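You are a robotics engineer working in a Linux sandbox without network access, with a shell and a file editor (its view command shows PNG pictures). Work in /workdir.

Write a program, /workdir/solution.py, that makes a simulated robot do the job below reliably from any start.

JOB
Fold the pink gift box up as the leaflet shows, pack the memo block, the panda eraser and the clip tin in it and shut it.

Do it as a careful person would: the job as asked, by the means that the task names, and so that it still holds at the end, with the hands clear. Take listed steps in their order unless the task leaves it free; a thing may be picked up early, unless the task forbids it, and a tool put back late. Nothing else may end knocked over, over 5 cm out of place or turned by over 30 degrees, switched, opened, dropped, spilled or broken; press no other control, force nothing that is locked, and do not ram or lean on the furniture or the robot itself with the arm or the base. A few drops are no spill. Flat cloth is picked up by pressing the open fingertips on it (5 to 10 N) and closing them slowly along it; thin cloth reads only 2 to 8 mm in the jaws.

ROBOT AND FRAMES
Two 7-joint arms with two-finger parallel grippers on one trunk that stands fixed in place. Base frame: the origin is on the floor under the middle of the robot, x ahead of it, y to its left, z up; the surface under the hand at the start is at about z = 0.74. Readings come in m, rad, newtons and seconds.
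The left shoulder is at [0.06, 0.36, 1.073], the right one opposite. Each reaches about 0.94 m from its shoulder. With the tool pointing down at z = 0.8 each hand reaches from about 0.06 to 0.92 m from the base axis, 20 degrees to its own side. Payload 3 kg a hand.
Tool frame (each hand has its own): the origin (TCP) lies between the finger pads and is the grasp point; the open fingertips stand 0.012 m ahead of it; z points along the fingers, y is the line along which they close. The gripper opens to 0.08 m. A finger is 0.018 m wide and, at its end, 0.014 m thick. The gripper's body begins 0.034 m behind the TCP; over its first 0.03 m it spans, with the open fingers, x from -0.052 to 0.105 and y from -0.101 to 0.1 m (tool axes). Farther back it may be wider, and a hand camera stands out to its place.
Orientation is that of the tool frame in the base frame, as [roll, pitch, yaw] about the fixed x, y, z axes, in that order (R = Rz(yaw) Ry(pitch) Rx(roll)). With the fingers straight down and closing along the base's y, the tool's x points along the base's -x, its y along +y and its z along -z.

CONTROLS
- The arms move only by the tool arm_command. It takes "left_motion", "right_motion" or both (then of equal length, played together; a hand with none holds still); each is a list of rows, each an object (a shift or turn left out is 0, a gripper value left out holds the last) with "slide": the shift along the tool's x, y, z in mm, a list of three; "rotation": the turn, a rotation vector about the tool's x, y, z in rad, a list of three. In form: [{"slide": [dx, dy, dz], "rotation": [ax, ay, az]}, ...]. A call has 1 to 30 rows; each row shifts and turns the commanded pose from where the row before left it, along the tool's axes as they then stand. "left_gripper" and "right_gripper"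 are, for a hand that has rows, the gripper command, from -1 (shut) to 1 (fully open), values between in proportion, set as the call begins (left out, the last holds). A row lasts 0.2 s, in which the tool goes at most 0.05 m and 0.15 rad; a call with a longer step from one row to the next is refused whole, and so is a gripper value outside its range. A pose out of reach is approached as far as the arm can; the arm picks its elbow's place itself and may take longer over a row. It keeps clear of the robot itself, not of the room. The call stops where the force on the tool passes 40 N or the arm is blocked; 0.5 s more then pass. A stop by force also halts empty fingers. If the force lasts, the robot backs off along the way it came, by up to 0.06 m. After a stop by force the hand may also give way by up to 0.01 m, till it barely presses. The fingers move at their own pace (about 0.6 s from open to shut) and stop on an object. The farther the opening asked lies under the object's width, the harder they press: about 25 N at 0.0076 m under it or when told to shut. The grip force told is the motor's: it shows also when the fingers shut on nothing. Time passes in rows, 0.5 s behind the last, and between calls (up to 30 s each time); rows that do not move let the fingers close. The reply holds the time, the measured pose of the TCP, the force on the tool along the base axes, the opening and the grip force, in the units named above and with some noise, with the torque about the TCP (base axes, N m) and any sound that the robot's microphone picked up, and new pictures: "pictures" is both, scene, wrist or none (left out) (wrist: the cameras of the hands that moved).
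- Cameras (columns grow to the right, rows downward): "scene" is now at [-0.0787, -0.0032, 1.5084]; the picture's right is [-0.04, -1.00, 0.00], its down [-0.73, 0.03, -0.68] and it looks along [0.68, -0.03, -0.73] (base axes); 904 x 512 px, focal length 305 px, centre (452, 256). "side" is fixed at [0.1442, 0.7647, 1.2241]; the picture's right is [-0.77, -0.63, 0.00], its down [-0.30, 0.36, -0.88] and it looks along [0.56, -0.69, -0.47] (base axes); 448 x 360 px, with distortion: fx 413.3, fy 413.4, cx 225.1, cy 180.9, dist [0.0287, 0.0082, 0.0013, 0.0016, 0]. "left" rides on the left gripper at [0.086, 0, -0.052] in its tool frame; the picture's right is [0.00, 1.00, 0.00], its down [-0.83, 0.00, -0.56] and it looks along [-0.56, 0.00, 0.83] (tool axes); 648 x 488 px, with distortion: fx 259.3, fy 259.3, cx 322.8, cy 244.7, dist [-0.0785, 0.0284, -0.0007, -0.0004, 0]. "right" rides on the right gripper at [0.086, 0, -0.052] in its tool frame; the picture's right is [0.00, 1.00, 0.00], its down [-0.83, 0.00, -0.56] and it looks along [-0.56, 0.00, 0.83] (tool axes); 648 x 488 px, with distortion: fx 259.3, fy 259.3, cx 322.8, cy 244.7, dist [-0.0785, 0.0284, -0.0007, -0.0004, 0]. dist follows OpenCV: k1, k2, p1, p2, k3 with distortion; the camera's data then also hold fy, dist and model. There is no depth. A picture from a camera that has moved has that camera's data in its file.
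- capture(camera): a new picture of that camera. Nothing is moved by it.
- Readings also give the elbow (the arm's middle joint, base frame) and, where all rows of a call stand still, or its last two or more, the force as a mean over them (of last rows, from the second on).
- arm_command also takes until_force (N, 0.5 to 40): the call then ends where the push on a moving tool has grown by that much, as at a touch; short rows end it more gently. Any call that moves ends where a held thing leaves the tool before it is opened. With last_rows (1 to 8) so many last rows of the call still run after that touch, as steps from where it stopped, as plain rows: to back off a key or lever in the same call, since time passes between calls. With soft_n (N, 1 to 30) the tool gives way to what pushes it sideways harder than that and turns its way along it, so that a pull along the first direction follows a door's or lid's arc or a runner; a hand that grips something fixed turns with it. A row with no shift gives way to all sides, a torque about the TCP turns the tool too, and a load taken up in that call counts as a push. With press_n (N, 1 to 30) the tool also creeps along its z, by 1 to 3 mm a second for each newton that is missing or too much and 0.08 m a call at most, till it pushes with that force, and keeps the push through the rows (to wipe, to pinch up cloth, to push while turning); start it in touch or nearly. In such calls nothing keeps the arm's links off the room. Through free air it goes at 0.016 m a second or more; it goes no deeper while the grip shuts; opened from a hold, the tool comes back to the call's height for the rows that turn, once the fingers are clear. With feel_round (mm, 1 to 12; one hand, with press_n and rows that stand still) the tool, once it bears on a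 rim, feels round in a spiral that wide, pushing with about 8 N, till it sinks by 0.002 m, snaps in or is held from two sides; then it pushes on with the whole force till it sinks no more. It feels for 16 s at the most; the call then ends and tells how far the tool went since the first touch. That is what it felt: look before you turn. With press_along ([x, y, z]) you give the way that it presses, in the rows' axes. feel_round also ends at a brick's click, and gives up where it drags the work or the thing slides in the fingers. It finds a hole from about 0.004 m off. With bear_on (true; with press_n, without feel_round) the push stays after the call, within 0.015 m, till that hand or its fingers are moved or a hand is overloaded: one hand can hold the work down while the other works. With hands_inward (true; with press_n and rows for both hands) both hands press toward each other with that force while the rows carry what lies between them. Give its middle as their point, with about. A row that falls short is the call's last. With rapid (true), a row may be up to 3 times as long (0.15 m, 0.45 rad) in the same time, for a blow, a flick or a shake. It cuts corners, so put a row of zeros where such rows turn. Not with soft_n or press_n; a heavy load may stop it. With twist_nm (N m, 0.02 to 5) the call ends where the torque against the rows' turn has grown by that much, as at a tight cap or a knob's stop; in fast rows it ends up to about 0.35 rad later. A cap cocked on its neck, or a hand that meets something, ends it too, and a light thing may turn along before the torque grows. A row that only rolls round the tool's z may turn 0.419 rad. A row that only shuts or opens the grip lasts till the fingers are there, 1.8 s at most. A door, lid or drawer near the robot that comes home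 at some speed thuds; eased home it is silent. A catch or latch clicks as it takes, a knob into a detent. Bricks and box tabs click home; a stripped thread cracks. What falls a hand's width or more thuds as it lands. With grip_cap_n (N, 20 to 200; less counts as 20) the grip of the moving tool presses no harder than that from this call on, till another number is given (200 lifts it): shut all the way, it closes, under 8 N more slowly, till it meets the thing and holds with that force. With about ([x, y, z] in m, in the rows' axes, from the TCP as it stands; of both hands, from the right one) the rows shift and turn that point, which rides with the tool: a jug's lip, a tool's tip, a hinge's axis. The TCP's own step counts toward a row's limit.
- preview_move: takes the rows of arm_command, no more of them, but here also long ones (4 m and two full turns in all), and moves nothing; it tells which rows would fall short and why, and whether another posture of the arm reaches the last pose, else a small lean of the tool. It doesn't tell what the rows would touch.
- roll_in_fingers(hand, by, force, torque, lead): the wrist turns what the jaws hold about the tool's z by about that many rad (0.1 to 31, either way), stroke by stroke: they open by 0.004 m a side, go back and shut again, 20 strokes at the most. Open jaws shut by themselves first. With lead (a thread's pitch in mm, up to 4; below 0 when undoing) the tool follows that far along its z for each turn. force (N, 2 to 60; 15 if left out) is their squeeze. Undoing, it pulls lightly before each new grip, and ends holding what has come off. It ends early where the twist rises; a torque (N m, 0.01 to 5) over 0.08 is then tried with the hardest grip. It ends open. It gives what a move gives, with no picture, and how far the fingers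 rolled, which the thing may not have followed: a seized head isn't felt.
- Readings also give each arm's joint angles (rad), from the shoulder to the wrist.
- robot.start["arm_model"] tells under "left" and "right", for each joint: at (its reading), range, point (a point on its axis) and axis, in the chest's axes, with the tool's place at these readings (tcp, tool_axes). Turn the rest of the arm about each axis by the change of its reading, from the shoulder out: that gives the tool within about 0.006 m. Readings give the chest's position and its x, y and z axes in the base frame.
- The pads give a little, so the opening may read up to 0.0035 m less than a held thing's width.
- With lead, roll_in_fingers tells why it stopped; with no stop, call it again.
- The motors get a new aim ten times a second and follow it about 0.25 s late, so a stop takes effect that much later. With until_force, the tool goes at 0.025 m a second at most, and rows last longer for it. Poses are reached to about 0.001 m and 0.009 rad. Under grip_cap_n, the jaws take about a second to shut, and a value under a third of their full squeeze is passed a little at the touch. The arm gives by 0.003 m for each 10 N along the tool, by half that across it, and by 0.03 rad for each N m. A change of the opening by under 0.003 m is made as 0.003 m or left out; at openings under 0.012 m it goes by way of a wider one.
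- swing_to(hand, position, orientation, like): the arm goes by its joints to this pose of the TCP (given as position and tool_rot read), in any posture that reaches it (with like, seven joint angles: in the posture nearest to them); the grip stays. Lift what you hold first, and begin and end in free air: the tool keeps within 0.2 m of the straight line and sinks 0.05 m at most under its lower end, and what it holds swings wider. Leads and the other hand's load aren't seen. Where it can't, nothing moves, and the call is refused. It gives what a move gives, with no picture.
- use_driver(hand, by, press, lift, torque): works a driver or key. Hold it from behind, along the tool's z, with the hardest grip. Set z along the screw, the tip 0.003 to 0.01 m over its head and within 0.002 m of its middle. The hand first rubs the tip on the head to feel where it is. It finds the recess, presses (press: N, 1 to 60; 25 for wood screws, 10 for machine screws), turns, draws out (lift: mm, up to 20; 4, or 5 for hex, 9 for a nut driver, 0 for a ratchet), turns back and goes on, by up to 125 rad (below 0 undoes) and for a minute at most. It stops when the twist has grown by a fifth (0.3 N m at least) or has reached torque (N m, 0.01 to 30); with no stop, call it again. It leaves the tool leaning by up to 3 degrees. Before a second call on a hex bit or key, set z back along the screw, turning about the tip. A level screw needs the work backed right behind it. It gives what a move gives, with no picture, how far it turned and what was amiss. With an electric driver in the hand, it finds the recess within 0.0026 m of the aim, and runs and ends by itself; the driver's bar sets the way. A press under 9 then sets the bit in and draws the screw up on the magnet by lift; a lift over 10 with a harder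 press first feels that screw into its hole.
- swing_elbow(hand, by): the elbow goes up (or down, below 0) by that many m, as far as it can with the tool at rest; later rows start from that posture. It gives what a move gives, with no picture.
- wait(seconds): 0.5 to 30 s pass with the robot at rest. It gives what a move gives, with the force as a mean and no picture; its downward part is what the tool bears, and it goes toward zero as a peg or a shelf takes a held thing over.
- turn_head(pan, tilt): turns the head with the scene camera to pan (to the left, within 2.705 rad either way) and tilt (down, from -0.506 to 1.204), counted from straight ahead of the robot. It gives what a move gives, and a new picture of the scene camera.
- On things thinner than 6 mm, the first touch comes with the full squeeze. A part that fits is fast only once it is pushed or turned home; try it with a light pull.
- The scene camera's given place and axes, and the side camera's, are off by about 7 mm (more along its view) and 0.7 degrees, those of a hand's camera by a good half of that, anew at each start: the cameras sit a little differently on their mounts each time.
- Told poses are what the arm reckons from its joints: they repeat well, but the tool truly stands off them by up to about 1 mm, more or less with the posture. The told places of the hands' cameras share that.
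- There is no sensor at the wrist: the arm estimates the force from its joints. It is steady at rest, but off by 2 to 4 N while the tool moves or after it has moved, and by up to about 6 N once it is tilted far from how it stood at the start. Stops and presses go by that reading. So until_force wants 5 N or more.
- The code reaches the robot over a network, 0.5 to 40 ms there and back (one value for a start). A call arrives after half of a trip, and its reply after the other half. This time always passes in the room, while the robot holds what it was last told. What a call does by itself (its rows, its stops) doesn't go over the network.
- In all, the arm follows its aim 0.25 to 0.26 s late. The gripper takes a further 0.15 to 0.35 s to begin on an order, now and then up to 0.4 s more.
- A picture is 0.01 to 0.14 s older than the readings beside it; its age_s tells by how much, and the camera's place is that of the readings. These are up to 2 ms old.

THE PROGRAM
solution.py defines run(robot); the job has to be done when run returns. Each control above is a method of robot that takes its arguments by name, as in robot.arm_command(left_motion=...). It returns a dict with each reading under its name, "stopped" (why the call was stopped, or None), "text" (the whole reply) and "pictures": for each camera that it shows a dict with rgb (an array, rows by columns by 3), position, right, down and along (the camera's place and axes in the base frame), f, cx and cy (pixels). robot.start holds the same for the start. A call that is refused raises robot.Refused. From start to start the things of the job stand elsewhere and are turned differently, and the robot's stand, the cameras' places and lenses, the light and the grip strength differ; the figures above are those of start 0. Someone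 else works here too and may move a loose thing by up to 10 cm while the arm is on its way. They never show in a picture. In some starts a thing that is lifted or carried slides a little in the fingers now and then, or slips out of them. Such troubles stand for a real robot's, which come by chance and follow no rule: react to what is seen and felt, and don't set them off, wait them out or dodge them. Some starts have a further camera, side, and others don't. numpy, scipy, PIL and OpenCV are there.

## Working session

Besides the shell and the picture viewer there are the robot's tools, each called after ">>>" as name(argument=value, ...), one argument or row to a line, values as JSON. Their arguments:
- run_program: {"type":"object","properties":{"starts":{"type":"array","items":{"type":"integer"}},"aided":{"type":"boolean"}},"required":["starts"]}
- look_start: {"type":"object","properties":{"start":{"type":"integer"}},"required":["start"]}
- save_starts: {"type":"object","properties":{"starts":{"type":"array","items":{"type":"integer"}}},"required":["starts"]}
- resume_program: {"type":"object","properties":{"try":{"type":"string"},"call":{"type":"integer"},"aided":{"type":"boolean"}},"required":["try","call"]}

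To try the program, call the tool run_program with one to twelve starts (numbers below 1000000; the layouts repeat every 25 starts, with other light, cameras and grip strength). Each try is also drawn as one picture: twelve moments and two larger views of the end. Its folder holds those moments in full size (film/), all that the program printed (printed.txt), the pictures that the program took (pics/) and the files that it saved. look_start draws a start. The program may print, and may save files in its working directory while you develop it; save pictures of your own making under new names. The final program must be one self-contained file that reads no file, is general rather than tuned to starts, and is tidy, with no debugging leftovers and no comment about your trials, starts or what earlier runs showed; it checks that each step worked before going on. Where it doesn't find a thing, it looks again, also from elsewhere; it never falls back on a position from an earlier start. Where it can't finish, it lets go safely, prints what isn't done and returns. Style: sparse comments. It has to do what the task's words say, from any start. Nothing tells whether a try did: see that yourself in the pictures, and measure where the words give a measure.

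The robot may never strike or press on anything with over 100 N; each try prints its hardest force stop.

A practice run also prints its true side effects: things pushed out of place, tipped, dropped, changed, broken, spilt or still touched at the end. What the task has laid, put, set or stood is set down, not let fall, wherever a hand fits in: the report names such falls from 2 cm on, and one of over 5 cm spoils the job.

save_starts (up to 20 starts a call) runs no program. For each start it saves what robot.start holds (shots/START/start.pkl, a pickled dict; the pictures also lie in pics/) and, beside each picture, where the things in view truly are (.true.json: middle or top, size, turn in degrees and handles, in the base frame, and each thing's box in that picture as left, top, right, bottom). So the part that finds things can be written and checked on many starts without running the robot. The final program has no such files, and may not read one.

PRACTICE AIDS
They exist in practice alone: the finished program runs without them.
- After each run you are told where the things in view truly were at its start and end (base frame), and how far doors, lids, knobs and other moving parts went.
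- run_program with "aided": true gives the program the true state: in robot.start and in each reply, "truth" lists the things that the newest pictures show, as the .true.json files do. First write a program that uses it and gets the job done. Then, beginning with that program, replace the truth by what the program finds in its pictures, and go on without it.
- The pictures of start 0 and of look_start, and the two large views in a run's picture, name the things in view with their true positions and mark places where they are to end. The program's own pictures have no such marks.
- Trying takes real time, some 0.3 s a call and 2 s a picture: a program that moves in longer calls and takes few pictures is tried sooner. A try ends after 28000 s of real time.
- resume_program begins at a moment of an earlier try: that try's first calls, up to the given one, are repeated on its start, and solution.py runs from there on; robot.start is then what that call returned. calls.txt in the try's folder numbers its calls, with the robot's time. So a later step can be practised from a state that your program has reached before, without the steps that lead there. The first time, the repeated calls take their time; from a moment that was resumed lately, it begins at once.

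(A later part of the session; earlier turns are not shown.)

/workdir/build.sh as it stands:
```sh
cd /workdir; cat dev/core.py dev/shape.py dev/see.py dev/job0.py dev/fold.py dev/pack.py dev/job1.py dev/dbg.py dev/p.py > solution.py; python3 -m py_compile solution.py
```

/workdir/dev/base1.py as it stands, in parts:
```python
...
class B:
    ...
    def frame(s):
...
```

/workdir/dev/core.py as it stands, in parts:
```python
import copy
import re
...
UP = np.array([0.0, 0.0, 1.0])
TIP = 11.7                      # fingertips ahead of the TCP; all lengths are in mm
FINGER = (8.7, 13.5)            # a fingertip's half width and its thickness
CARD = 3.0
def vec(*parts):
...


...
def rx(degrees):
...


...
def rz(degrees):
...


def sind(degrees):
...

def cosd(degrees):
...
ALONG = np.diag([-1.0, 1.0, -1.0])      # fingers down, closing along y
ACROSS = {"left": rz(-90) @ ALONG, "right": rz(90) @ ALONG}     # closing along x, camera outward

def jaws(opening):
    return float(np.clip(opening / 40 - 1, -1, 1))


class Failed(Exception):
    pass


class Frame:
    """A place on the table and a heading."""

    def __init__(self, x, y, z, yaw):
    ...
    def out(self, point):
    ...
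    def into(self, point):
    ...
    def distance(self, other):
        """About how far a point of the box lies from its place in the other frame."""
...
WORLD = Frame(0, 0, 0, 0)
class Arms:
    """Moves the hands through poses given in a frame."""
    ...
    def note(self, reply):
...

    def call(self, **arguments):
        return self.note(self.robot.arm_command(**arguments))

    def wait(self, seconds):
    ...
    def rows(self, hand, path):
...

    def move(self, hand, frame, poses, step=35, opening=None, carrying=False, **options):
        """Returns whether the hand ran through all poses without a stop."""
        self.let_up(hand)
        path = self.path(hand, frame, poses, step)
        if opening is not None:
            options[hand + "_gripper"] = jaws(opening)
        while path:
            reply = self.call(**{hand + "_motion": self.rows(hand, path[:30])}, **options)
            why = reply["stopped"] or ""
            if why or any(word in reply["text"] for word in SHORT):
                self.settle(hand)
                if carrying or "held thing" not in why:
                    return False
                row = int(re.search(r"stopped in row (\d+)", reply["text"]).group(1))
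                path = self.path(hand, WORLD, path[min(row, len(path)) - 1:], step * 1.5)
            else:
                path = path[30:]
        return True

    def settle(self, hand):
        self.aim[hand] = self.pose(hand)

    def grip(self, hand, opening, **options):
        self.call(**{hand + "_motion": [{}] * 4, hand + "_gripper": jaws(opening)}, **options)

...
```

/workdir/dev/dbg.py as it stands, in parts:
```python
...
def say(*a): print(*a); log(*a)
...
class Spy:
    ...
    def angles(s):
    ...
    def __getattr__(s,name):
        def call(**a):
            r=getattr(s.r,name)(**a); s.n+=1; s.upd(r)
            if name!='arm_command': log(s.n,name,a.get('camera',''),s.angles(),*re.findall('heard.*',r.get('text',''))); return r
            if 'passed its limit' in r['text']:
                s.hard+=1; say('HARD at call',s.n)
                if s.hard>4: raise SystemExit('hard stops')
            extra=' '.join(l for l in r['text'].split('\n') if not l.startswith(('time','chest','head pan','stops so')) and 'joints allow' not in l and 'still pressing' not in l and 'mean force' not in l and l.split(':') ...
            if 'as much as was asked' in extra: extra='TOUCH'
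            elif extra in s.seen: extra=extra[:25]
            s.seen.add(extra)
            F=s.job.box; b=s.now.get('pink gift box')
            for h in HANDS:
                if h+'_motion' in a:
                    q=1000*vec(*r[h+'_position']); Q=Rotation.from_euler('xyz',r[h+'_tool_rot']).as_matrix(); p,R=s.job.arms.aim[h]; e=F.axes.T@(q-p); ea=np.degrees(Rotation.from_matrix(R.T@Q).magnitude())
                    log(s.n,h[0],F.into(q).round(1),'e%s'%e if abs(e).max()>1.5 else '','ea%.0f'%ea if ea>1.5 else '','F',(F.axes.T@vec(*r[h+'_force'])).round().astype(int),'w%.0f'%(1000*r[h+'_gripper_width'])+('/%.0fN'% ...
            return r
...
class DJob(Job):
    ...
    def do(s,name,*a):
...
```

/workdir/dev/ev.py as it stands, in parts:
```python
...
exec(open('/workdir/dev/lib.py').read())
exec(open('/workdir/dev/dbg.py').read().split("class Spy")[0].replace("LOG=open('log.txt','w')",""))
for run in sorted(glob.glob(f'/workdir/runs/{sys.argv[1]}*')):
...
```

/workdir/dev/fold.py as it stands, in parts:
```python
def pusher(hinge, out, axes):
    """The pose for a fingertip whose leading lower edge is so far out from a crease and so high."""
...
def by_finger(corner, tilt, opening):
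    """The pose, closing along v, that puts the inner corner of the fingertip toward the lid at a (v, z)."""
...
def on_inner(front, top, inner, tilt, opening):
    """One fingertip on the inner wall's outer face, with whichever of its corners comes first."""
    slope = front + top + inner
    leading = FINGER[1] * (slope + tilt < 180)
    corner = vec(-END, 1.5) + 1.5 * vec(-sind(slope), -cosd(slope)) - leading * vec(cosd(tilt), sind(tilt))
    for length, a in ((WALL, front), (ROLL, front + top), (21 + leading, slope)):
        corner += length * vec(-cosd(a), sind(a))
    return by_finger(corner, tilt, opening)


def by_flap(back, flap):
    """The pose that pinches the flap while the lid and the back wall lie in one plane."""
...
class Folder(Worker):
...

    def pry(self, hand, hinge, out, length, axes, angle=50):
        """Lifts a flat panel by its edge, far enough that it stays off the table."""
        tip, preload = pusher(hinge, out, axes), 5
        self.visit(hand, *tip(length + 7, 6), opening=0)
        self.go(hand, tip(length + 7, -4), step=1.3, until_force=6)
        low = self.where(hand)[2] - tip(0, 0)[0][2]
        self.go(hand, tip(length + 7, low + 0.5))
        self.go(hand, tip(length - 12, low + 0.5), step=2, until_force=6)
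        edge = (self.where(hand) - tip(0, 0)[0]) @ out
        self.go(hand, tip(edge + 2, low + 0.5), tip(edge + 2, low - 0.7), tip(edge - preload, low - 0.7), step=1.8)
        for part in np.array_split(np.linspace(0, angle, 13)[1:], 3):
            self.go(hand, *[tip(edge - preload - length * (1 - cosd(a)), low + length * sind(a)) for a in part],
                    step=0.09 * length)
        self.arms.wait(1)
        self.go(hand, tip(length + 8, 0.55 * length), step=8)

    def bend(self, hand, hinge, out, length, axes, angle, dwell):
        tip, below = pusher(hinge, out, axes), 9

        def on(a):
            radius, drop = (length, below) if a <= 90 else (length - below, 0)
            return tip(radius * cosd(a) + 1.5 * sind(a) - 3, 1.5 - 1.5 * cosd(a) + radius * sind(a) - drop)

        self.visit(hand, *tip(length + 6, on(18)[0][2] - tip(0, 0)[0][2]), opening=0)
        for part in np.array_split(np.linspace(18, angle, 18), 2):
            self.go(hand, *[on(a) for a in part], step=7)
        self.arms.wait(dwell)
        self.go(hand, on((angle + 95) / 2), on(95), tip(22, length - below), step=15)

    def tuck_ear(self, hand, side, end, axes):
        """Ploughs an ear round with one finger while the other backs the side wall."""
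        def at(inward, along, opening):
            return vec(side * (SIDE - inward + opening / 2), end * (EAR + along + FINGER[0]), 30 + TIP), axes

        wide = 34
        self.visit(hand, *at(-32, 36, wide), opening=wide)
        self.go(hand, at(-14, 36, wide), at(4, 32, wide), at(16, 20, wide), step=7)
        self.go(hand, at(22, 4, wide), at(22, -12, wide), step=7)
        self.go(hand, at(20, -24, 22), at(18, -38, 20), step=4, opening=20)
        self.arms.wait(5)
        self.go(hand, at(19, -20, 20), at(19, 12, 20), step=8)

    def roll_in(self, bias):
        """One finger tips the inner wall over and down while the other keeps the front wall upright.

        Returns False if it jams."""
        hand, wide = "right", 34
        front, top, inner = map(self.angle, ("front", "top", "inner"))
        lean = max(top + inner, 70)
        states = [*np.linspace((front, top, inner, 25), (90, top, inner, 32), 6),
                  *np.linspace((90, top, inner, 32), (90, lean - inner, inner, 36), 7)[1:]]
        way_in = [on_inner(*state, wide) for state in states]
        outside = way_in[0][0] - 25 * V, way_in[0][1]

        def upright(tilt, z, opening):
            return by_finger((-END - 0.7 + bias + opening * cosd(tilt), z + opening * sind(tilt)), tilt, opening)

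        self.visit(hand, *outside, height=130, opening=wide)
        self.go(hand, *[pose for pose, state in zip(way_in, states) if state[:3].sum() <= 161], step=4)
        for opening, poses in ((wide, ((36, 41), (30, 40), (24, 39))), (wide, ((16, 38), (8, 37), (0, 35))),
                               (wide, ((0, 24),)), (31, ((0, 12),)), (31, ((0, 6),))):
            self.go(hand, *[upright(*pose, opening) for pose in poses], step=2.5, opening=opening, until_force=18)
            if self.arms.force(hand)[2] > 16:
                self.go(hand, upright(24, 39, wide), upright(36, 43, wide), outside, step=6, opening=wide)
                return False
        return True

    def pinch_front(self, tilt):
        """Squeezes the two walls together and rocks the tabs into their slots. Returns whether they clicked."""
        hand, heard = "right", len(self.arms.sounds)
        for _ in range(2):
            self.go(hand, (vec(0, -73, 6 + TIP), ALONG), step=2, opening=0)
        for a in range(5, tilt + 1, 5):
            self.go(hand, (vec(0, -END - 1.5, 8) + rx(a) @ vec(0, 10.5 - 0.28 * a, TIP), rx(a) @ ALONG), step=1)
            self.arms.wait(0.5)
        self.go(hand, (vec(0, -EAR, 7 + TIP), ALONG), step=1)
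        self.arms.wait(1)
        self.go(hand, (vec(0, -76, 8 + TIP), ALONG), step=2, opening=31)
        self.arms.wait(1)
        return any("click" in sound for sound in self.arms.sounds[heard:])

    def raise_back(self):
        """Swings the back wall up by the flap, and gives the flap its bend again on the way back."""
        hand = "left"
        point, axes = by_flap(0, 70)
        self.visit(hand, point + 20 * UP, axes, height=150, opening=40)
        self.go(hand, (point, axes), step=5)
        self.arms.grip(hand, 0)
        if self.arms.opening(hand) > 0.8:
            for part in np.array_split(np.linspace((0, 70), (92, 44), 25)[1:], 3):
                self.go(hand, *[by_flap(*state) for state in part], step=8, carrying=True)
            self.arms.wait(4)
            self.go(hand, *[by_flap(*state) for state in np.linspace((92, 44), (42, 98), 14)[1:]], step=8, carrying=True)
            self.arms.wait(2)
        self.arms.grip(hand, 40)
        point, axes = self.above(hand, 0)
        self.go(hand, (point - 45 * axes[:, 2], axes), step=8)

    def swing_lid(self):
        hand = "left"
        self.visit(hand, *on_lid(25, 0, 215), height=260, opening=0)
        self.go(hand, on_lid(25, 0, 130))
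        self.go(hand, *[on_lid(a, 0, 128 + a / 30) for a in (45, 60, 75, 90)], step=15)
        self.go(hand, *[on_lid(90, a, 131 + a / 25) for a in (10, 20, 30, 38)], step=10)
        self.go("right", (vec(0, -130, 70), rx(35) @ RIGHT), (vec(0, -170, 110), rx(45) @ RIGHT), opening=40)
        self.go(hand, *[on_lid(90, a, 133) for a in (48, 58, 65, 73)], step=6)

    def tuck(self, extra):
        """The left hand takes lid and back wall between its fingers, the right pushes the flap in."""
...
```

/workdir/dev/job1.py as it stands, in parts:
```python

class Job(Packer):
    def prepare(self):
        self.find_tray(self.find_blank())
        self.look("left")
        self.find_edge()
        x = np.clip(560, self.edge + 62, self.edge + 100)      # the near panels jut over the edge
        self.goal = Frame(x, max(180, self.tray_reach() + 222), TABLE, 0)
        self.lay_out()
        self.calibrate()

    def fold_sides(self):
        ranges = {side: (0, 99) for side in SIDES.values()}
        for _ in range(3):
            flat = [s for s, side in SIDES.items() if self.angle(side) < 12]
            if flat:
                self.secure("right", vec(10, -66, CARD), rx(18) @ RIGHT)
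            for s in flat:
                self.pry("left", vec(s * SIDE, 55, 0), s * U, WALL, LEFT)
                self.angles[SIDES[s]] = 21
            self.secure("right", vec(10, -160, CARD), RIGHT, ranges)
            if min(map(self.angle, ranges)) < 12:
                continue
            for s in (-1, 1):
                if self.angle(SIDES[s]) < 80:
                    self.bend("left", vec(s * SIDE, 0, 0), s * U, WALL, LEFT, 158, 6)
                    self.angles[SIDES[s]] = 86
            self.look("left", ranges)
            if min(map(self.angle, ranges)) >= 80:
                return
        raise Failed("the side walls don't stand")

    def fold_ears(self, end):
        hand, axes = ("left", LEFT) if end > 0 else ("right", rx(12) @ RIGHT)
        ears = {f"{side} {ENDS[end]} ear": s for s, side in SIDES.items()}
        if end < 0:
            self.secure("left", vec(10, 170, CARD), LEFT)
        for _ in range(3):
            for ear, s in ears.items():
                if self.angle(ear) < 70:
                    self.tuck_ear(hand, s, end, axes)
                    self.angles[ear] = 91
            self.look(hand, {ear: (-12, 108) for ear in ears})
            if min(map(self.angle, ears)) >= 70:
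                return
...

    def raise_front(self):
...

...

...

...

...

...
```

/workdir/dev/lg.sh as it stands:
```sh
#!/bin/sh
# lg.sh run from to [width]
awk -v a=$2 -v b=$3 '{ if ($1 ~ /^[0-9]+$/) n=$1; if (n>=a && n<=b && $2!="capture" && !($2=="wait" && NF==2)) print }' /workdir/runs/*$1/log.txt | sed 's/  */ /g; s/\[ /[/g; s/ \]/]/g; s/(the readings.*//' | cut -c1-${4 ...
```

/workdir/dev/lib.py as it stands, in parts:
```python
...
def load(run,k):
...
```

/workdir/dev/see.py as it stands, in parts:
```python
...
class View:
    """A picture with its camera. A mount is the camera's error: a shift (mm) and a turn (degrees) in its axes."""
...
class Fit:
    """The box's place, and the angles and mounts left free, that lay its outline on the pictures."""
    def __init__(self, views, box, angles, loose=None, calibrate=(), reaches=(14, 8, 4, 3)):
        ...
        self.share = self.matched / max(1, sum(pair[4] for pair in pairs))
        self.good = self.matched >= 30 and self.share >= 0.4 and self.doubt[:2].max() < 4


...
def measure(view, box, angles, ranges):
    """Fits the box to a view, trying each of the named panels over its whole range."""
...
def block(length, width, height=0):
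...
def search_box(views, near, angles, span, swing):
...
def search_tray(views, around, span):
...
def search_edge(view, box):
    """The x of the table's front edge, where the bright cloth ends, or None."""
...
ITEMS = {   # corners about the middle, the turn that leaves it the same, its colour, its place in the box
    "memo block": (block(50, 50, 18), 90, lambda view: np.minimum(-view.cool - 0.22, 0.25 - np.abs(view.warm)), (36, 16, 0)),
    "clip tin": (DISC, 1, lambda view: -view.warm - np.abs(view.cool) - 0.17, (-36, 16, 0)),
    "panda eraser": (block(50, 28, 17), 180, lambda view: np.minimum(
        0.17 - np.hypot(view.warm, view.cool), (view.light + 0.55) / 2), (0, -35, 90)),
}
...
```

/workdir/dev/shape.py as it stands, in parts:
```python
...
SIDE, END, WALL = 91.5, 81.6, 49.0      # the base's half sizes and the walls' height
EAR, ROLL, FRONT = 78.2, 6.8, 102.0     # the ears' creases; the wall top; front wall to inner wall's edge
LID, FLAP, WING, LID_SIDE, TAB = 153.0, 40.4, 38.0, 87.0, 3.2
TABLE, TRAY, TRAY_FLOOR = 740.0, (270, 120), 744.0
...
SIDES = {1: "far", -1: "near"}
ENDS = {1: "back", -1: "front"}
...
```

```bash
cd /workdir; mkdir -p old; cp -r dev old/dev_043; python3 - <<'E'
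import re
p='/workdir/dev/core.py'; s=open(p).read()
s=s.replace('''class Failed(Exception):
    pass
''','''class Failed(Exception):
    """The job can't go on."""


class Stuck(Exception):
    """A move ran into something or fell short."""
''')
s=s.replace('''    def call(self, **arguments):
        return self.note(self.robot.arm_command(**arguments))
''','''    def call(self, hand, rows, opening=None, **options):
        if opening is not None:
            options[hand + "_gripper"] = float(np.clip(opening / 40 - 1, -1, 1))
        reply = self.note(self.robot.arm_command(**{hand + "_motion": rows}, **options))
        if re.search("passed its limit|was blocked|leant on", reply["text"]):
            self.settle(hand)
            raise Stuck(reply["stopped"] or "an arm met something")
        return reply
''')
s=s.replace('''def jaws(opening):
    return float(np.clip(opening / 40 - 1, -1, 1))


''','')
a=s.index('    def move(self, hand, frame'); b=s.index('    def settle(self')
s=s[:a]+'''    def move(self, hand, frame, poses, step=35, carrying=False, slack=5, **options):
        """Returns False if a touch that was asked for, or the loss of a load, ended the move."""
        self.let_up(hand)
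        path = self.path(hand, frame, poses, step)
        while path:
            reply = self.call(hand, self.rows(hand, path[:30]), **options)
            why, done = reply["stopped"] or "", 30
            short = [1000 * float(metres) for metres in re.findall(r"short by ([\\d.]+) m", reply["text"])]
            touched = "as much as was asked" in reply["text"]
            if why or short or touched:
                self.settle(hand)
            if "held thing" in why and not carrying:        # card that springs off the fingers
                done = min(int(re.search(r"in row (\\d+)", reply["text"]).group(1)), len(path) - 1)
            elif why or touched:
                return False
            elif max(short, default=0) > slack:
                raise Stuck("a pose is out of reach")
            path = self.path(hand, WORLD, path[done:], 49)
        return True

'''+s[b:]
a=s.index('    def grip(self')
s=s[:a]+'''    def grip(self, hand, opening):
        self.call(hand, [{}] * 4, opening)

    def bear_on(self, hand, newtons):
        self.bearing.add(hand)
        self.call(hand, [{}] * 8, press_n=newtons, bear_on=True, press_along=(self.aim[hand][1].T @ -UP).tolist())
        self.settle(hand)

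    def let_up(self, hand):
        """Ends a lasting press. Its depth is part of the robot's aim, so the aim is taken anew."""
        if hand in self.bearing:
            self.bearing.discard(hand)
            self.call(hand, [{"slide": (self.aim[hand][1].T @ UP * 25).tolist()}, {}])
            self.settle(hand)
'''
open(p,'w').write(s)

p='/workdir/dev/see.py'; s=open(p).read()
s=s.replace('self.share >= 0.4 and','self.share >= 0.45 and')
open(p,'w').write(s)
E
cat > dev/job0.py <<'E'


LEFT, RIGHT = ACROSS["left"], ACROSS["right"]
OTHER = {"left": "right", "right": "left"}
LOOKOUT = {"left": (vec(0, 70, 200), LEFT), "right": (vec(0, -120, 200), RIGHT)}
OVER_LID = vec(0, 280, 200), LEFT
OVER_ALL = vec(0, 240, 300), LEFT
AT_FRONT = vec(0, -190, 170), rx(20) @ RIGHT
SHOULDER, REACH = vec(60, -360), 780    # the right shoulder, and how far that hand reaches upright


class Worker:
    """Keeps track of the box, and moves the hands in its frame."""

    def __init__(self, robot):
        self.robot, self.arms = robot, Arms(robot)
        self.mounts = {camera: np.zeros(6) for camera in ("scene", *HANDS)}
        self.box, self.angles = Frame(600, 100, TABLE, 0), {}
        self.goal = self.tray = self.edge = None

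    def go(self, hand, *poses, **options):
        return self.arms.move(hand, self.box, poses, **options)

    def where(self, hand):
        return self.box.into(self.arms.pose(hand)[0])

    def above(self, hand, height):
        point, rot = self.arms.aim[hand]
        point = self.box.into(point)
        return vec(point[0], point[1], max(height, point[2])), self.box.axes.T @ rot

    def visit(self, hand, point, axes, height=110, slack=5, **options):
        """Goes up, over and down to a pose."""
        self.arms.let_up(hand)
        over = vec(point[0], point[1], max(height, point[2]))
        self.go(hand, self.above(hand, height), (over, axes), (point, axes), slack=np.inf, **options)
        if np.linalg.norm(self.where(hand) - point) > 2.5:
            self.arms.settle(hand)
            self.go(hand, (point, axes), slack=slack)

    def park(self, hand, point, axes):
        self.visit(hand, point, axes, height=min(point[2], 230), slack=np.inf, opening=80)

    def retreat(self):
        for hand in HANDS * 2:
            with contextlib.suppress(Stuck):
                self.arms.let_up(hand)
                self.go(hand, self.above(hand, 150), step=15, slack=np.inf)

    def persist(self, act, check, complaint, tries=4):
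        """Does a step till a look shows that it is done."""
        for attempt in range(tries):
            try:
                act(attempt)
            except Stuck:
                self.retreat()
            try:
                if check():
                    return
            except Stuck:
                self.retreat()
        raise Failed(complaint)

    def view(self, camera):
        return View(camera, self.robot.capture(camera=camera)["pictures"][camera], self.mounts[camera])

    def view_from(self, hand, point, axes):
        self.park(hand, point, axes)
        self.arms.wait(0.5)
        return self.view(hand)

    def fit(self, view, ranges):
        fits = [measure(view, self.box, self.angles, ranges)]
        if fits[0].share < 0.62:
            rough = self.box
            for span, swing in ((140, 36), (40, 9)):
                rough = search_box([view], rough, self.angles, span, swing)[1]
            fits.append(measure(view, rough, self.angles, ranges))
        return max(fits, key=lambda fit: fit.good * fit.share)

    def look(self, hand, ranges=None, pose=None):
        """Brings the box's place and angles up to date. Returns how far it had moved."""
        point, axes = pose or LOOKOUT[hand]
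        for aside in ((0, 0, 0), (-40, 0, 50), (30, 0, 110)):
            fit = self.fit(self.view_from(hand, point + aside, axes), ranges or {})
            if fit.good:
                moved = fit.box.distance(self.box)
                self.box = fit.box
                self.angles = {name: angle for name, angle in fit.angles.items() if name in self.angles or abs(angle) > 3}
                return moved
        raise Failed("the box can't be made out")

    def angle(self, name):
        return self.angles.get(name, 0)

    def least(self, names):
        return min(map(self.angle, names))

    def touch(self, hand, point, axes, opening):
        """Lowers the fingertips on the card. Returns whether they met it at the point's height."""
        self.visit(hand, vec(point[0], point[1], TIP + WALL + 12), axes, opening=opening)
        if self.go(hand, (point + UP * (TIP + 8), axes), step=5, until_force=9):
            self.go(hand, (point + UP * (TIP - 6), axes), step=2.5, until_force=6)
        return abs(self.where(hand)[2] - point[2] - TIP) < 7

    def secure(self, hand, point, axes, ranges=None, pose=None, newtons=24, opening=80):
        """One hand holds the card down, and the other looks whether it still lies where it was."""
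        other = OTHER[hand]
        pose = pose or LOOKOUT[other]
        for _ in range(3):
            if self.box.distance(self.goal) > 60:
                self.shift() if self.angle("far") > 70 else self.lay_out()
            self.park(other, *pose)
            held = self.touch(hand, point, axes, opening)
            if held:
                self.arms.bear_on(hand, newtons)
            if self.look(other, ranges, pose) < 14 and held:
                return
            self.park(hand, *LOOKOUT[hand])
        raise Stuck("the box doesn't stay put")

    def find_blank(self):
        views = [View(camera, self.robot.start["pictures"][camera], self.mounts[camera]) for camera in (*HANDS, "scene")]
        for lookout in ((480, 150), (600, 300), (480, 0), None):
            score, self.box = search_box(views, Frame(600, 100, TABLE, 0), {}, 400, 90)
            if score > 0.5:
                return views
            if lookout:
                self.arms.move("left", WORLD, [(vec(*lookout, TABLE + 340), ALONG)], slack=np.inf)
                views = [self.view("left"), self.view("scene")]
        raise Failed("the flat box isn't to be seen")

    def find_tray(self, views):
        rough = search_tray(sorted(views, key=lambda view: view.camera != "right"), (600, -150), 400)[1]
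        for x, y in (rough.origin[:2], (600, -200), (650, -380), (720, -120)):
            lookout = vec(x - 60, min(y, self.box.origin[1] - 260), TABLE + 270)
            self.arms.move("right", WORLD, [(lookout, ALONG)], slack=np.inf)
            self.arms.wait(0.5)
            score, self.tray = search_tray([self.view("right")], (x, y), 200)
            if score > 0.4:
                return
        raise Failed("the tray isn't to be seen")

    def find_edge(self):
        for u, v, height in ((0, 70, 200), (-60, 0, 280), (-100, 60, 330)):
            self.edge = search_edge(self.view_from("left", vec(u, v, height), rz(-self.box.yaw) @ LEFT), self.box)
            if self.edge:
                return
        raise Failed("the table's edge isn't to be seen")

    def tray_reach(self):
        return self.tray.origin[1] + (block(*TRAY) @ self.tray.axes.T)[:, 1].max()

    def calibrate(self):
        """Finds how the hand cameras sit on their mounts, from turned views of the flat box."""
        poses = {"left": ((0, 70, 200, -90), (-10, 80, 260, 0), (40, 160, 230, -115)),
                 "right": ((-10, -120, 260, 0), (20, -130, 170, 115), (0, -120, 200, 90))}
        for _ in range(3):
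            back = rz(-self.box.yaw / 2)
            views = [self.view_from(hand, back @ pose[:3], back @ back @ rz(pose[3]) @ ALONG)
                     for hand in HANDS for pose in poses[hand]]
            box = search_box(views[:1], self.box, {}, 40, 9)[1]
            for count in (1, 3, 6):
                fit = Fit(views[:count], box, {}, calibrate=HANDS, reaches=(14, 10, 6, 4, 3))
                box = fit.box
            if all(Fit([view.moved(fit.mounts)], box, {}, reaches=(3,)).share > 0.55 for view in views):
                self.box = box
                self.mounts.update(fit.mounts)
                return
            self.box = search_box(views[::-1], self.box, {}, 160, 45)[1]
        raise Failed("the views of the box don't agree")

    def lay_out(self):
        """Drags the flat box under two fingertips till it lies about square where both hands reach it."""
        def drag(attempt):
            way, swing = self.goal.origin - self.box.origin, self.goal.yaw - self.box.yaw
            way = way + V * np.clip((7 * (abs(swing) - 8) - np.linalg.norm(way)) / 2, 0, 80)     # it turns only while it slides
            if not self.touch("left", vec(0, 30, CARD), LEFT, 80):
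                return
            grip = self.where("left")
            count = int(np.clip(np.linalg.norm(way) / 5, 8, 27))
            frames = [Frame(*(self.box.origin + 1.1 * way * s), self.box.yaw + np.clip(1.3 * swing, -45, 45) * s ** 1.5)
                      for s in np.r_[0, 0, np.linspace(0, 1, count)]]
            try:
                self.arms.move("left", WORLD, [(frame.out(grip), frame.axes @ LEFT) for frame in frames], press_n=12)
            finally:
                self.arms.bearing.add("left")
                point, axes = self.arms.pose("left")
                turned = np.degrees(Rotation.from_matrix(axes @ (self.box.axes @ LEFT).T).as_rotvec()[2])
                slid = (point - self.box.out(grip)) * (1, 1, 0)
                self.box = Frame(*(self.box.origin + 0.85 * slid), self.box.yaw + 0.55 * turned)

        def lies_well():
            self.look("left")
            near_edge = vec(-SIDE - WALL, 55, 0)
            way = self.goal.out(near_edge) - self.box.out(near_edge)
            return abs(way[0]) < 18 and abs(self.goal.origin[1] - self.box.origin[1]) < 22 and abs(self.box.yaw) < 13

        self.park("right", self.box.into(self.goal.out(vec(-30, -260, 220))), rz(-self.box.yaw) @ RIGHT)
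        if not lies_well():
            self.persist(drag, lies_well, "the box won't slide into reach", tries=8)

    def shift(self):
        """Slides the box to its goal by a wall that stands."""
        if self.angle("inner") > 60:
            hand, grasp, thickness = "right", (vec(0, -EAR, 28 + TIP), ALONG), 10
        else:
            hand, grasp, thickness = "left", (vec(SIDE, 0, 24 + TIP), LEFT), CARD

        def slide(attempt):
            self.visit(hand, grasp[0] + 35 * UP, grasp[1], opening=36)
            if self.go(hand, grasp, step=5, until_force=8):
                try:
                    self.arms.grip(hand, 0)
                    if -3 < self.arms.opening(hand) - thickness < 6:
                        self.box = self.goal
                        self.go(hand, grasp, step=12)
                finally:
                    self.arms.grip(hand, 36)

        def arrived():
            self.look(hand)
            return self.box.distance(self.goal) < 12

        if self.box.distance(self.goal) > 12:
            self.park(OTHER[hand], *(OVER_LID if hand == "right" else (vec(0, -220, 200), RIGHT)))
            self.persist(slide, arrived, "the box won't slide")
E
sed -i 's/^import copy$/import contextlib\nimport copy/' dev/core.py
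python3 - <<'E'
p='/workdir/dev/fold.py'; s=open(p).read()
s=s.replace('(21 + leading, slope)','(32 + leading, slope)')
a=s.index('    def pry('); b=s.index('    def bend(')
s=s[:a]+'''    def pry(self, hand, hinge, out, length, axes, angle=50):
        """Lifts a flat panel by its edge, far enough that it stays off the table."""
        tip, preload = pusher(hinge, out, axes), 5
        dip = 0.5 if out[0] < 0 else -0.7       # a push away from the robot bends the arm down by itself
        self.visit(hand, *tip(length + 7, 6), opening=0)
        self.go(hand, tip(length + 7, -4), step=1.3, until_force=6)
        low = self.where(hand)[2] - tip(0, 0)[0][2]
        self.go(hand, tip(length + 7, low + 0.5))
        self.go(hand, tip(length - 12, low + 0.5), step=2, until_force=6)
        edge = (self.where(hand) - tip(0, 0)[0]) @ out
        self.go(hand, tip(edge + 2, low + 0.5), tip(edge + 2, low + dip), tip(edge - preload, low + dip), step=1.8)
        for part in np.array_split(np.linspace(0, angle, 13)[1:], 3):
            self.go(hand, *[tip(edge - preload - length * (1 - cosd(a)), low + length * sind(a)) for a in part],
                    step=0.09 * length)
        self.arms.wait(1)
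        self.go(hand, tip(length + 8, 0.55 * length), step=8)

'''+s[b:]
a=s.index('    def tuck_ear('); b=s.index('    def pinch_front(')
s=s[:a]+'''    def tuck_ear(self, hand, side, end, axes):
        """Ploughs an ear round with one finger while the other backs the side wall."""
        def at(inward, along, z=30, opening=34):
            return vec(side * (SIDE - inward + opening / 2), end * (EAR + along + FINGER[0]), z + TIP), axes

        self.visit(hand, *at(-32, 42), opening=34)
        if not self.go(hand, at(-14, 42), at(5, 35.5, 32), at(17, 21, 33.5), at(22, 4, 33.5), at(22, -12, 32),
                       step=5, until_force=12):
            self.go(hand, at(10, 42, 34), step=5)
            raise Stuck("an ear jams")
        self.go(hand, at(20, -24, 30, 22), at(18, -38, 30, 20), step=4, opening=20)
        self.arms.wait(5)
        self.go(hand, at(19, -20, 30, 20), at(19, 12, 30, 20), step=8)

    def roll_in(self, bias):
        """One finger tips the inner wall over and down while the other keeps the front wall from falling back.

        The front wall stays short of upright, or it would push the ears under the inner wall."""
        hand, wide = "right", 45
        front, top, inner = map(self.angle, ("front", "top", "inner"))
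        lean = max(top + inner, 66)
        states = [*np.linspace((front, top, inner, 25), (88 + bias, top, inner, 32), 6),
                  *np.linspace((88 + bias, top, inner, 32), (85 + bias, lean - inner, inner, 36), 7)[1:]]
        way_in = [on_inner(*state, wide) for state in states]
        outside = way_in[0][0] - 25 * V, way_in[0][1]

        def upright(tilt, z, opening):
            slack = (3 - bias) * min(1, tilt / 20)
            return by_finger((-END - 0.7 - slack + opening * cosd(tilt), z + opening * sind(tilt)), tilt, opening)

        self.visit(hand, *outside, height=130, opening=wide)
        self.go(hand, *[pose for pose, state in zip(way_in, states) if state[:3].sum() <= 155], step=4)
        for tilt, z, opening in ((36, 22, wide), (24, 24, 40), (10, 25, 35), (0, 18, 31), (0, 6, 31)):
            if not self.go(hand, upright(tilt, z, opening), step=2.5, opening=opening, until_force=16):
                self.go(hand, upright(24, 34, wide), upright(36, 43, wide), outside, step=6, opening=wide)
                raise Stuck("the inner wall jams")

'''+s[b:]
open(p,'w').write(s)

p='/workdir/dev/job1.py'
open(p,'w').write('''

class Job(Packer):
    """The steps. Panels are pried from the table or from over its edge, never from right at the edge."""

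    def prepare(self):
        self.find_tray(self.find_blank())
        self.calibrate()
        self.find_edge()
        x = self.edge + 95 if self.edge >= 450 else max(560, self.edge + 185)
        self.goal = Frame(x, max(180, self.tray_reach() + 230), TABLE, 0)
        self.lay_out()

    def fold_sides(self):
        ranges = {side: (0, 99) for side in SIDES.values()}

        def act(attempt):
            if self.least(ranges) < 12:
                self.secure("right", vec(10, -66, CARD), rx(18) @ RIGHT)
                for s, side in SIDES.items():
                    if self.angle(side) < 12:
                        self.pry("left", vec(s * SIDE, 55, 0), s * U, WALL, LEFT)
                        self.angles[side] = 21
            self.secure("right", vec(10, -160, CARD), RIGHT, ranges)
            for s in (-1, 1):
                if self.least(ranges) >= 12 and self.angle(SIDES[s]) < 80:
                    self.bend("left", vec(s * SIDE, 0, 0), s * U, WALL, LEFT, 158, 6)
                    self.angles[SIDES[s]] = 86

        def stand():
            self.look("left", ranges)
            return self.least(ranges) >= 80

        self.persist(act, stand, "the side walls don't stand", tries=5)

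    def fold_ears(self, end):
        hand, axes = ("left", LEFT) if end > 0 else ("right", rx(12) @ RIGHT)
        ears = {f"{side} {ENDS[end]} ear": s for s, side in SIDES.items()}
        x = max(560, self.edge + 45)
        self.goal = Frame(x, max(180, self.tray_reach() + 222), TABLE, -min(6, (x - 560) / 6))

        def act(attempt):
            self.shift()
            if end > 0:
                self.secure("right", vec(10, -160, CARD), RIGHT)
            else:
                self.secure("left", vec(10, 170, CARD), LEFT)
            for ear, s in ears.items():
                if self.angle(ear) < 70:
                    self.tuck_ear(hand, s, end, axes)
                    self.angles[ear] = 91

        def stay_in():
            self.look(hand, {ear: (-12, 108) for ear in ears})
            return self.least(ears) >= 70

        self.persist(act, stay_in, "the ears don't stay in")

    def raise_front(self):
        def act(attempt):
            if self.angle("front") < 16:
                self.secure("left", vec(0, 45, CARD), rx(-12) @ ALONG, pose=(vec(0, -150, 200), RIGHT), opening=0)
                self.pry("right", vec(0, -END, 0), -V, FRONT, ALONG, 52)
                self.angles["front"] = 22
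            self.secure("left", vec(10, 190, CARD), LEFT, {"front": (0, 60)}, newtons=22)
            if self.angle("front") >= 16:
                self.bend("right", vec(0, -END, 0), -V, FRONT, ALONG, 92, 2)
                self.angles.update(front=48, top=4, inner=1)

        def is_up():
            self.look("right", {"front": (0, 75), "top": (0, 60)})
            return self.angle("front") > 38

        self.persist(act, is_up, "the front wall doesn't come up", tries=5)

    def roll_front(self):
        heard = len(self.arms.sounds)

        def clicked():
            return any("click" in sound for sound in self.arms.sounds[heard:])

        def act(attempt):
            if attempt:
                self.secure("left", vec(10, 190, CARD), LEFT, newtons=22)
            try:
                self.roll_in((0, -2, 1, -3)[attempt])
                for tilt in (15, 20, 25):
                    if not clicked():
                        self.pinch_front(tilt)
            finally:
                self.arms.grip("right", 34)
            self.go("right", self.above("right", 110), step=15)

        def locked():
            self.angles.update({"front": 89, "top": 83, "inner": 97} if clicked() else {"front": 50, "top": 50, "inner": 10})
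            self.look("right", {"front": (30, 96), **({} if clicked() else {"top": (0, 90), "inner": (0, 75)})})
            return clicked() and self.angle("front") > 80

        self.persist(act, locked, "the tabs aren't in their slots")

    def fold_lid(self):
        """Creases the wings and the flap while the lid still lies flat and can be held down."""
        y = max(80, self.tray_reach() + 110)
        furthest = min(600, SHOULDER[0] + np.sqrt(840 ** 2 - (y + 175 - SHOULDER[1]) ** 2))
        x = np.clip(furthest, self.edge + 45, self.edge + 100) if self.edge >= 445 else max(560, self.edge + 155)
        self.goal = Frame(x, y, TABLE, 0)
        wings = {f"{side} wing": s for s, side in SIDES.items()}
        hinge, axes = vec(0, END + WALL + LID, 0), rx(-10) @ LEFT

        def act(attempt):
            self.shift()
            self.secure("right", vec(np.clip(furthest - x, -25, 0), 165, CARD), rx(18) @ RIGHT, pose=OVER_LID, newtons=26, opening=30)
            for wing, s in wings.items():
                if self.angle(wing) < 12:
                    self.pry("left", vec(s * LID_SIDE, 260, 0), s * U, WING, axes)
                if self.angle(wing) < 86:
                    self.bend("left", vec(s * LID_SIDE, 260, 0), s * U, WING, axes, 154 + 3 * attempt, 5)
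                    self.angles[wing] = 88
            if self.angle("flap") < 12:
                self.pry("left", hinge + 50 * U, V, FLAP, ALONG)
            if self.angle("flap") < 45:
                self.bend("left", hinge, V, FLAP, LEFT, 98, 2)
                self.angles["flap"] = 56

        def stay_up():
            self.look("left", {name: (0, 99) for name in (*wings, "flap")}, OVER_LID)
            return self.least(wings) >= 86 and self.angle("flap") >= 45

        self.persist(act, stay_up, "the lid's wings and flap don't stay up", tries=5)

    def hold_front(self):
        self.secure("right", vec(0, -86, WALL + 4), rx(35) @ RIGHT, pose=OVER_ALL, newtons=18, opening=60)

    def fold_back(self):
        self.goal = Frame(max(self.goal.origin[0], self.edge + 102), self.goal.origin[1], TABLE, 0)

        def act(attempt):
            self.shift()
            self.hold_front()
            self.raise_back()
            self.angles.update(back=32, lid=4)

        def is_up():
            self.look("left", {"back": (0, 72), "lid": (0, 45)}, OVER_ALL)
            return self.angle("back") + self.angle("lid") / 2 > 25

        self.persist(act, is_up, "the back wall stays flat")

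    def shut(self):
        self.goal = Frame(self.goal.origin[0], max(self.goal.origin[1], self.tray_reach() + 140), TABLE, 0)

        def act(attempt):
            self.shift()
            self.hold_front()
            self.swing_lid()
            self.box = Frame(*self.box.out(-20 * V), self.box.yaw)
            self.angles.update(back=89, lid=68)
            self.look("right", {"lid": (45, 90)}, AT_FRONT)
            self.tuck((0, 3, 5, 2)[attempt])

        def stays_shut():
            self.park("left", *OVER_ALL)
            self.arms.wait(3)
            self.angles.update(back=88, lid=93, flap=86)
            self.look("right", {"lid": (0, 99)}, AT_FRONT)
            return self.angle("back") + self.angle("lid") > 174

        self.persist(act, stays_shut, "the lid doesn't stay shut")
''')
p='/workdir/dev/fold.py'; s=open(p).read()
s=s.replace('''rocks the tabs into their slots. Returns whether they clicked."""
        hand, heard = "right", len(self.arms.sounds)''','''rocks the tabs into their slots."""
        hand = "right"''')
s=s.replace('''        self.arms.wait(1)
        return any("click" in sound for sound in self.arms.sounds[heard:])
''','''        self.arms.wait(1)
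''')
a=s.index('        self.arms.grip(hand, 0)\n        if self.arms.opening(hand) > 0.8'); b=s.index('    def swing_lid')
s=s[:a]+'''        try:
            self.arms.grip(hand, 0)
            if self.arms.opening(hand) > 0.8:
                for part in np.array_split(np.linspace((0, 70), (92, 44), 25)[1:], 3):
                    self.go(hand, *[by_flap(*state) for state in part], step=8)
                self.arms.wait(4)
                self.go(hand, *[by_flap(*state) for state in np.linspace((92, 44), (42, 98), 14)[1:]], step=8)
                self.arms.wait(2)
        finally:
            self.arms.grip(hand, 40)
        point, axes = self.above(hand, 0)
        self.go(hand, (point - 45 * axes[:, 2], axes), step=8)

'''+s[b:]
open(p,'w').write(s)

p='/workdir/dev/dbg.py'; s=open(p).read()
s+='''    def retreat(s):
        import sys
        say('RETREAT',repr(sys.exc_info()[1])[:90],'call',s.spy.n); super().retreat()
    def restore(s,path):
        d=pickle.load(open(path,'rb')); s.box=Frame(*d['box']); s.angles=d['angles']; s.mounts=d['mounts']; s.edge=d['edge']; s.tray=Frame(*d['tray']); s.goal=Frame(*d['goal'])
        s.arms.bearing=set(d['bearing']); s.items={k:Frame(*p) for k,p in d['items'].items()}; s.spy.n=int(path[-7:-4])
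'''
s=s.replace("if s.hard>4","if s.hard>6")
open(p,'w').write(s)
E
cat > dev/p.py <<'E'

STAGES=[('prepare',),('fold_sides',),('fold_ears',1),('fold_ears',-1),('raise_front',),('roll_front',),('fold_lid',),('fold_back',),*[('pack',n) for n in ITEMS],('shut',)]
RESUME=None
def run(robot):
    j=DJob(robot); todo=STAGES
    if RESUME: j.restore('/workdir/runs/'+RESUME[0]); todo=STAGES[RESUME[1]:RESUME[2]]
    try:
        for s in todo: j.do(*s)
        say('all done t=%.0f'%j.spy.time)
    except (Failed,Stuck) as e: say('FAILED in',j.stage,e,'call',j.spy.n)
E
cat > dev/r.sh <<'E'
#!/bin/sh
# r.sh [state from to]
cd /workdir
if [ -n "$1" ]; then sed -i "s#^RESUME=.*#RESUME=('$1',$2,$3)#" dev/p.py; else sed -i "s#^RESUME=.*#RESUME=None#" dev/p.py; fi
sh build.sh
E
chmod +x dev/r.sh; dev/r.sh 043_start7/state280.pkl 5 8; sed -n 18,30p dev/dbg.py | cut -c1-150
```

```text
        s.last[n]=v; return True
    def angles(s):
        return ' '.join(''.join(w[0] for w in n.split())+'=%.0f'%t['now'] for n,t in s.now.items() if 'now' in t and s.changed(n,t['now']))
    def __getattr__(s,name):
        def call(**a):
            r=getattr(s.r,name)(**a); s.n+=1; s.upd(r)
            if name!='arm_command': log(s.n,name,a.get('camera',''),s.angles(),*re.findall('heard.*',r.get('text',''))); return r
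            if 'passed its limit' in r['text']:
                s.hard+=1; say('HARD at call',s.n)
                if s.hard>6: raise SystemExit('hard stops')
            extra=' '.join(l for l in r['text'].split('\n') if not l.startswith(('time','chest','head pan','stops so')) and 'joints allow' not in l an
            if 'as much as was asked' in extra: extra='TOUCH'
            elif extra in s.seen: extra=extra[:25]
```

>>> resume_program(
  try="043_start7",
  call=280,
  aided=true,
)

```text
start 7: the program ran to its end; ended at 868 s after 165 calls; force stops 1, the hardest at 40 N; side effects: gift front is still touched; gift roll is still touched; picture: runs/044_start7/film.png
truly, at the start (base frame, m): pink gift box middle [0.514, 0.095, 0.741], turned -2.0 degrees; memo block middle [0.516, -0.215, 0.753], turned -65.0 degrees; pink gift box inside top [0.514, 0.097, 0.743], turned -2.0 degrees; panda eraser middle [0.59, -0.186, 0.752], turned -74.0 degrees; clip tin middle [0.434, -0.248, 0.753], turned -68.0 degrees; blue present tray middle [0.508, -0.218, 0.746], turned -158.0 degrees; pink gift box inner wall middle [0.509, -0.067, 0.741], turned to -0.0 degrees (shut 90.0, open 0.0); pink gift box back wall middle [0.517, 0.201, 0.741], turned to -0.0 degrees (shut 90.0, open 0.0); pink gift box left back ear middle [0.401, 0.204, 0.741], turned to 0.0 degrees (shut 90.0, open 0.0); pink gift box wall top middle [0.51, -0.039, 0.741], turned to -0.0 degrees (shut 90.0, open 0.0); pink gift box left side middle [0.398, 0.098, 0.741], turned to 0.0 degrees (shut 90.0, open 0.0); pink gift box lid middle [0.52, 0.302, 0.741], turned to 0.0 degrees (shut 90.0, open 0.0); pink gift box right back ear middle [0.633, 0.197, 0.741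], turned to 0.0 degrees (shut 90.0, open 0.0); pink gift box front wall middle [0.511, -0.011, 0.741], turned to -0.0 degrees (shut 90.0, open 0.0); pink gift box right side middle [0.63, 0.092, 0.741], turned to 0.0 degrees (shut 90.0, open 0.0); pink gift box left lid wing middle [0.415, 0.308, 0.741], turned to 0.0 degrees (shut 90.0, open 0.0)
truly, at the end (base frame, m): pink gift box middle [0.566, 0.09, 0.741], turned -1.0 degrees; memo block middle [0.516, -0.215, 0.753], turned -65.0 degrees; pink gift box inside top [0.566, 0.092, 0.743], turned -1.0 degrees; panda eraser middle [0.59, -0.186, 0.752], turned -74.0 degrees; clip tin middle [0.434, -0.248, 0.753], turned -68.0 degrees; pink gift box wall top middle [0.564, 0.012, 0.791], turned to 80.1 degrees (shut 90.0, open 0.0); pink gift box front wall middle [0.564, 0.009, 0.766], turned to 89.5 degrees (shut 90.0, open 0.0); pink gift box inner wall middle [0.564, 0.016, 0.768], turned to 99.0 degrees (shut 90.0, open 0.0); pink gift box right front ear middle [0.627, 0.011, 0.767], turned to 89.6 degrees (shut 90.0, open 0.0); pink gift box left front ear middle [0.502, 0.013, 0.767], turned to 89.6 degrees (shut 90.0, open 0.0); pink gift box right side middle [0.658, 0.088, 0.766], turned to 88.8 degrees (shut 90.0, open 0.0); pink gift box left side middle [0.474, 0.093, 0.766], turned to 88.8 degrees (shut 90.0, open 0.0); pink gift box lid flap middle [0.572, 0.327, 0.888], turned to 54.5 degrees (shut 90.0, open 0.0); pink gift box left back ear middle [0.503, 0.17, 0.767], turned to 91.2 degrees (shut 90.0, open 0.0); pink gift box right back ear middle [0.632, 0.168, 0.767], turned to 88.9 degrees (shut 90.0, open 0.0); pink gift box back wall middle [0.568, 0.192, 0.756], turned to 34.9 degrees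 (shut 90.0, open 0.0)
truly, parts that move: pink gift box inner wall turns from 90 (shut) to 0 (open) degrees: -0 at the start, -0 to 110.3 on the way, 99 at the end; pink gift box back wall turns from 90 (shut) to 0 (open) degrees: -0 at the start, -12.4 to 34.9 on the way, 34.9 at the end; pink gift box left back ear turns from 90 (shut) to 0 (open) degrees: 0 at the start, -34.6 to 157.4 on the way, 91.2 at the end; pink gift box wall top turns from 90 (shut) to 0 (open) degrees: -0 at the start, -0.5 to 98.4 on the way, 80.1 at the end; pink gift box left side turns from 90 (shut) to 0 (open) degrees: 0 at the start, 0 to 150 on the way, 88.8 at the end; pink gift box lid turns from 90 (shut) to 0 (open) degrees: 0 at the start, -0.3 to 17.8 on the way, 7.7 at the end; pink gift box right back ear turns from 90 (shut) to 0 (open) degrees: 0 at the start, -29.7 to 156.8 on the way, 88.9 at the end; pink gift box front wall turns from 90 (shut) to 0 (open) degrees: -0 at the start, -0.4 to 91.8 on the way, 89.5 at the end
RETREAT Stuck('a pose is out of reach') call 415
all done t=868
```

```bash
cd /workdir; grep STAGE runs/044_start7/log.txt; dev/lg.sh 044_start7 280 294 125; echo ...; dev/lg.sh 044_start7 335 365 125;
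```

```text
STAGE roll_front () call 280 t=0
STAGE fold_lid () call 306 t=592
STAGE fold_back () call 399 t=771
281 r [-0.5 -216.6 68.9] F [-1 0 3] w44 |o22 [0 -1 2] -0 iw=1 wt=1 rbe=88 fw=46 lbe=92 lfe=91 
282 r [0.2 -117.1 93.] F [0 -1 2] w44 |o22 [0 -1 3] -0 1 iw=3 wt=4 fw=88 bw=1 rfe=91 
283 r [-0.3 -78.1 67.9] F [0 -2 6] w44 |o21 [1 -1 1] -0 wt=43 iw=13 fw=92 lfe=104 rfe=107 bw=-0 
284 r [-0. -73.7 46.8] e[-0. 0.2 2.1] F [0 0 7] w45 |o22 [1 -1 1] -0 wt=82 fw=90 lfe=97 rfe=97 ls=88 
285 r [0. -71.6 45.] e[0. 0.2 2.2] F [1 -2 5] w40 |o22 [1 -1 1] -0 wt=96 iw=12 lfe=94 rfe=94 ls=90 
286 r [0.3 -69. 42.1] e[0.3 -0.4 2.5] F [-1 -2 9] w33/2N |o21 [0 -1 1] -0 wt=98 iw=28 lfe=93 rfe=93 rs=91 
287 r [0.5 -67.9 33.2] e[0.5 -1.1 3.5] F [0 2 1] w31/3N |o22 [0 -1 2] -0 iw=45 stopped in row 5 (right hand): the held thing 
288 r [0.6 -67.8 32.8] e[0.6 -1. 3.1] F [-3 -3 9] w31/4N |o21 [0 -1 1] -0 lfe=92 rfe=92 
289 r [1.2 -67.9 20.5] e[1.2 -1.1 2.8] F [0 -3 6] w32/5N |o22 [0 -1 1] -0 iw=54 
290 r [1.1 -74. 19.2] F [0 -4 5] w18/38N |o23 [1 0 1] -0 iw=91 fw=89 wt=78 rfe=90 lfe=90 rs=88 
291 r [1.1 -74.1 19.2] F [0 -4 5] w18/37N |o23 [1 0 1] -0 
292 r [1.1 -75.8 19.7] F [2 -3 1] w15/26N |o21 [1 0 2] -0 1 iw=98 l=2 wt=74 bw=-3 
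294 r [0.7 -78.3 20.] F [0 -2 3] w11/40N |o23 [0 0 4] -0 2 fw=90 iw=109 l=6 wt=70 bw=-7 
...
335 l [143.9 254.1 15.5] F [-2 1 2] w0/22N |o27 [2 0 2] 1 
336 l [104.7 252.8 42.4] F [3 -2 0] w0/23N |o27 [2 0 2] 1 rlw=83 
337 l [72.3 252.9 30.1] e[0.2 -0.6 1.5] F [4 0 5] w0/23N |o26 [2 0 2] 1 rlw=152 
338 wait rlw=152
339 l [121.3 253.6 41.9] F [1 0 2] w0/23N |o26 [2 0 2] 1 rlw=89 
340 l [-146.1 253.4 20.3] F [-1 -1 3] w0/22N |o28 [2 0 2] 1 
341 l [-146.1 253.5 14.2] e[-0.6 -0. 5.2] F [-2 1 3] w0/22N |o27 [2 0 2] 1 TOUCH
342 l [-146.1 253.4 14.3] F [-2 1 3] w0/22N |o27 [2 0 2] 1 
343 l [-143.8 253.3 13.9] e[-17.3 -0.2 -0.8] F [0 0 3] w0/22N |o27 [2 0 2] 1 TOUCH
344 l [-141.1 253.8 14.8] e[-2.3 0.3 0.1] F [-7 3 4] w0/22N |o26 [2 0 2] 0 
345 l [-139.5 253.9 23.6] e[-2.3 0.4 -1.5] F [-7 3 0] w0/22N |o27 [3 0 2] 0 llw=13 
346 l [-132.4 253.5 35.] F [-1 0 1] w0/23N |o26 [3 0 2] 0 llw=0 
347 l [-125. 253.3 43.4] F [0 0 3] w0/23N |o26 [3 0 2] 0 
349 l [-146.4 253.2 34.6] F [2 0 2] w0/23N |o26 [3 0 2] 0 
350 l [-144.4 253.5 16.4] F [-1 1 3] w0/22N |o27 [3 0 2] 0 
351 l [-103.9 253.4 43.5] F [0 1 3] w0/22N |o26 [3 -1 2] -1 llw=1 
352 l [-72.1 253. 29.] F [-1 0 3] w0/22N |o26 [3 -1 2] -1 
354 l [-121.9 253. 42.7] F [1 1 3] w0/22N |o26 [3 -1 2] -1 
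355 l [50.5 344.2 18.8] F [1 0 2] w0/22N |o27 [3 -1 2] -1 
356 l [50.7 343.8 12.6] e[0.7 -0.7 4.9] F [-1 -1 2] w0/23N |o26 [3 -1 2] -1 TOUCH
357 l [49.6 344.6 13.] F [-1 -2 2] w0/22N |o26 [3 -1 2] -1 
358 l [49.7 335.9 13.2] e[-0.3 10.4 0.1] F [0 2 4] w0/22N |o26 [3 -1 2] -1 TOUCH
359 l [50.1 335.5 12.3] e[0.1 4.6 0.4] F [-1 7 5] w0/22N |o27 [3 -1 2] -1 
360 l [50.2 333.2 22.6] e[0.2 4. -1.6] F [2 7 0] w0/21N |o26 [3 -1 2] -1 lf=15 
361 l [50. 328.6 33.9] e[-0. 4.3 -0.9] F [-1 10 3] w0/22N |o27 [3 -1 2] -1 lf=32 
362 l [49.8 319.7 44.4] e[-0.2 3.2 0.9] F [0 8 6] w0/22N |o27 [3 -1 2] -1 lf=52 
364 l [49.8 345.3 33.1] F [-1 1 3] w0/22N |o27 [3 -1 2] -1 lf=25 
365 l [0. 339.4 14.6] F [-2 2 3] w0/22N |o27 [3 -1 2] -1 
```

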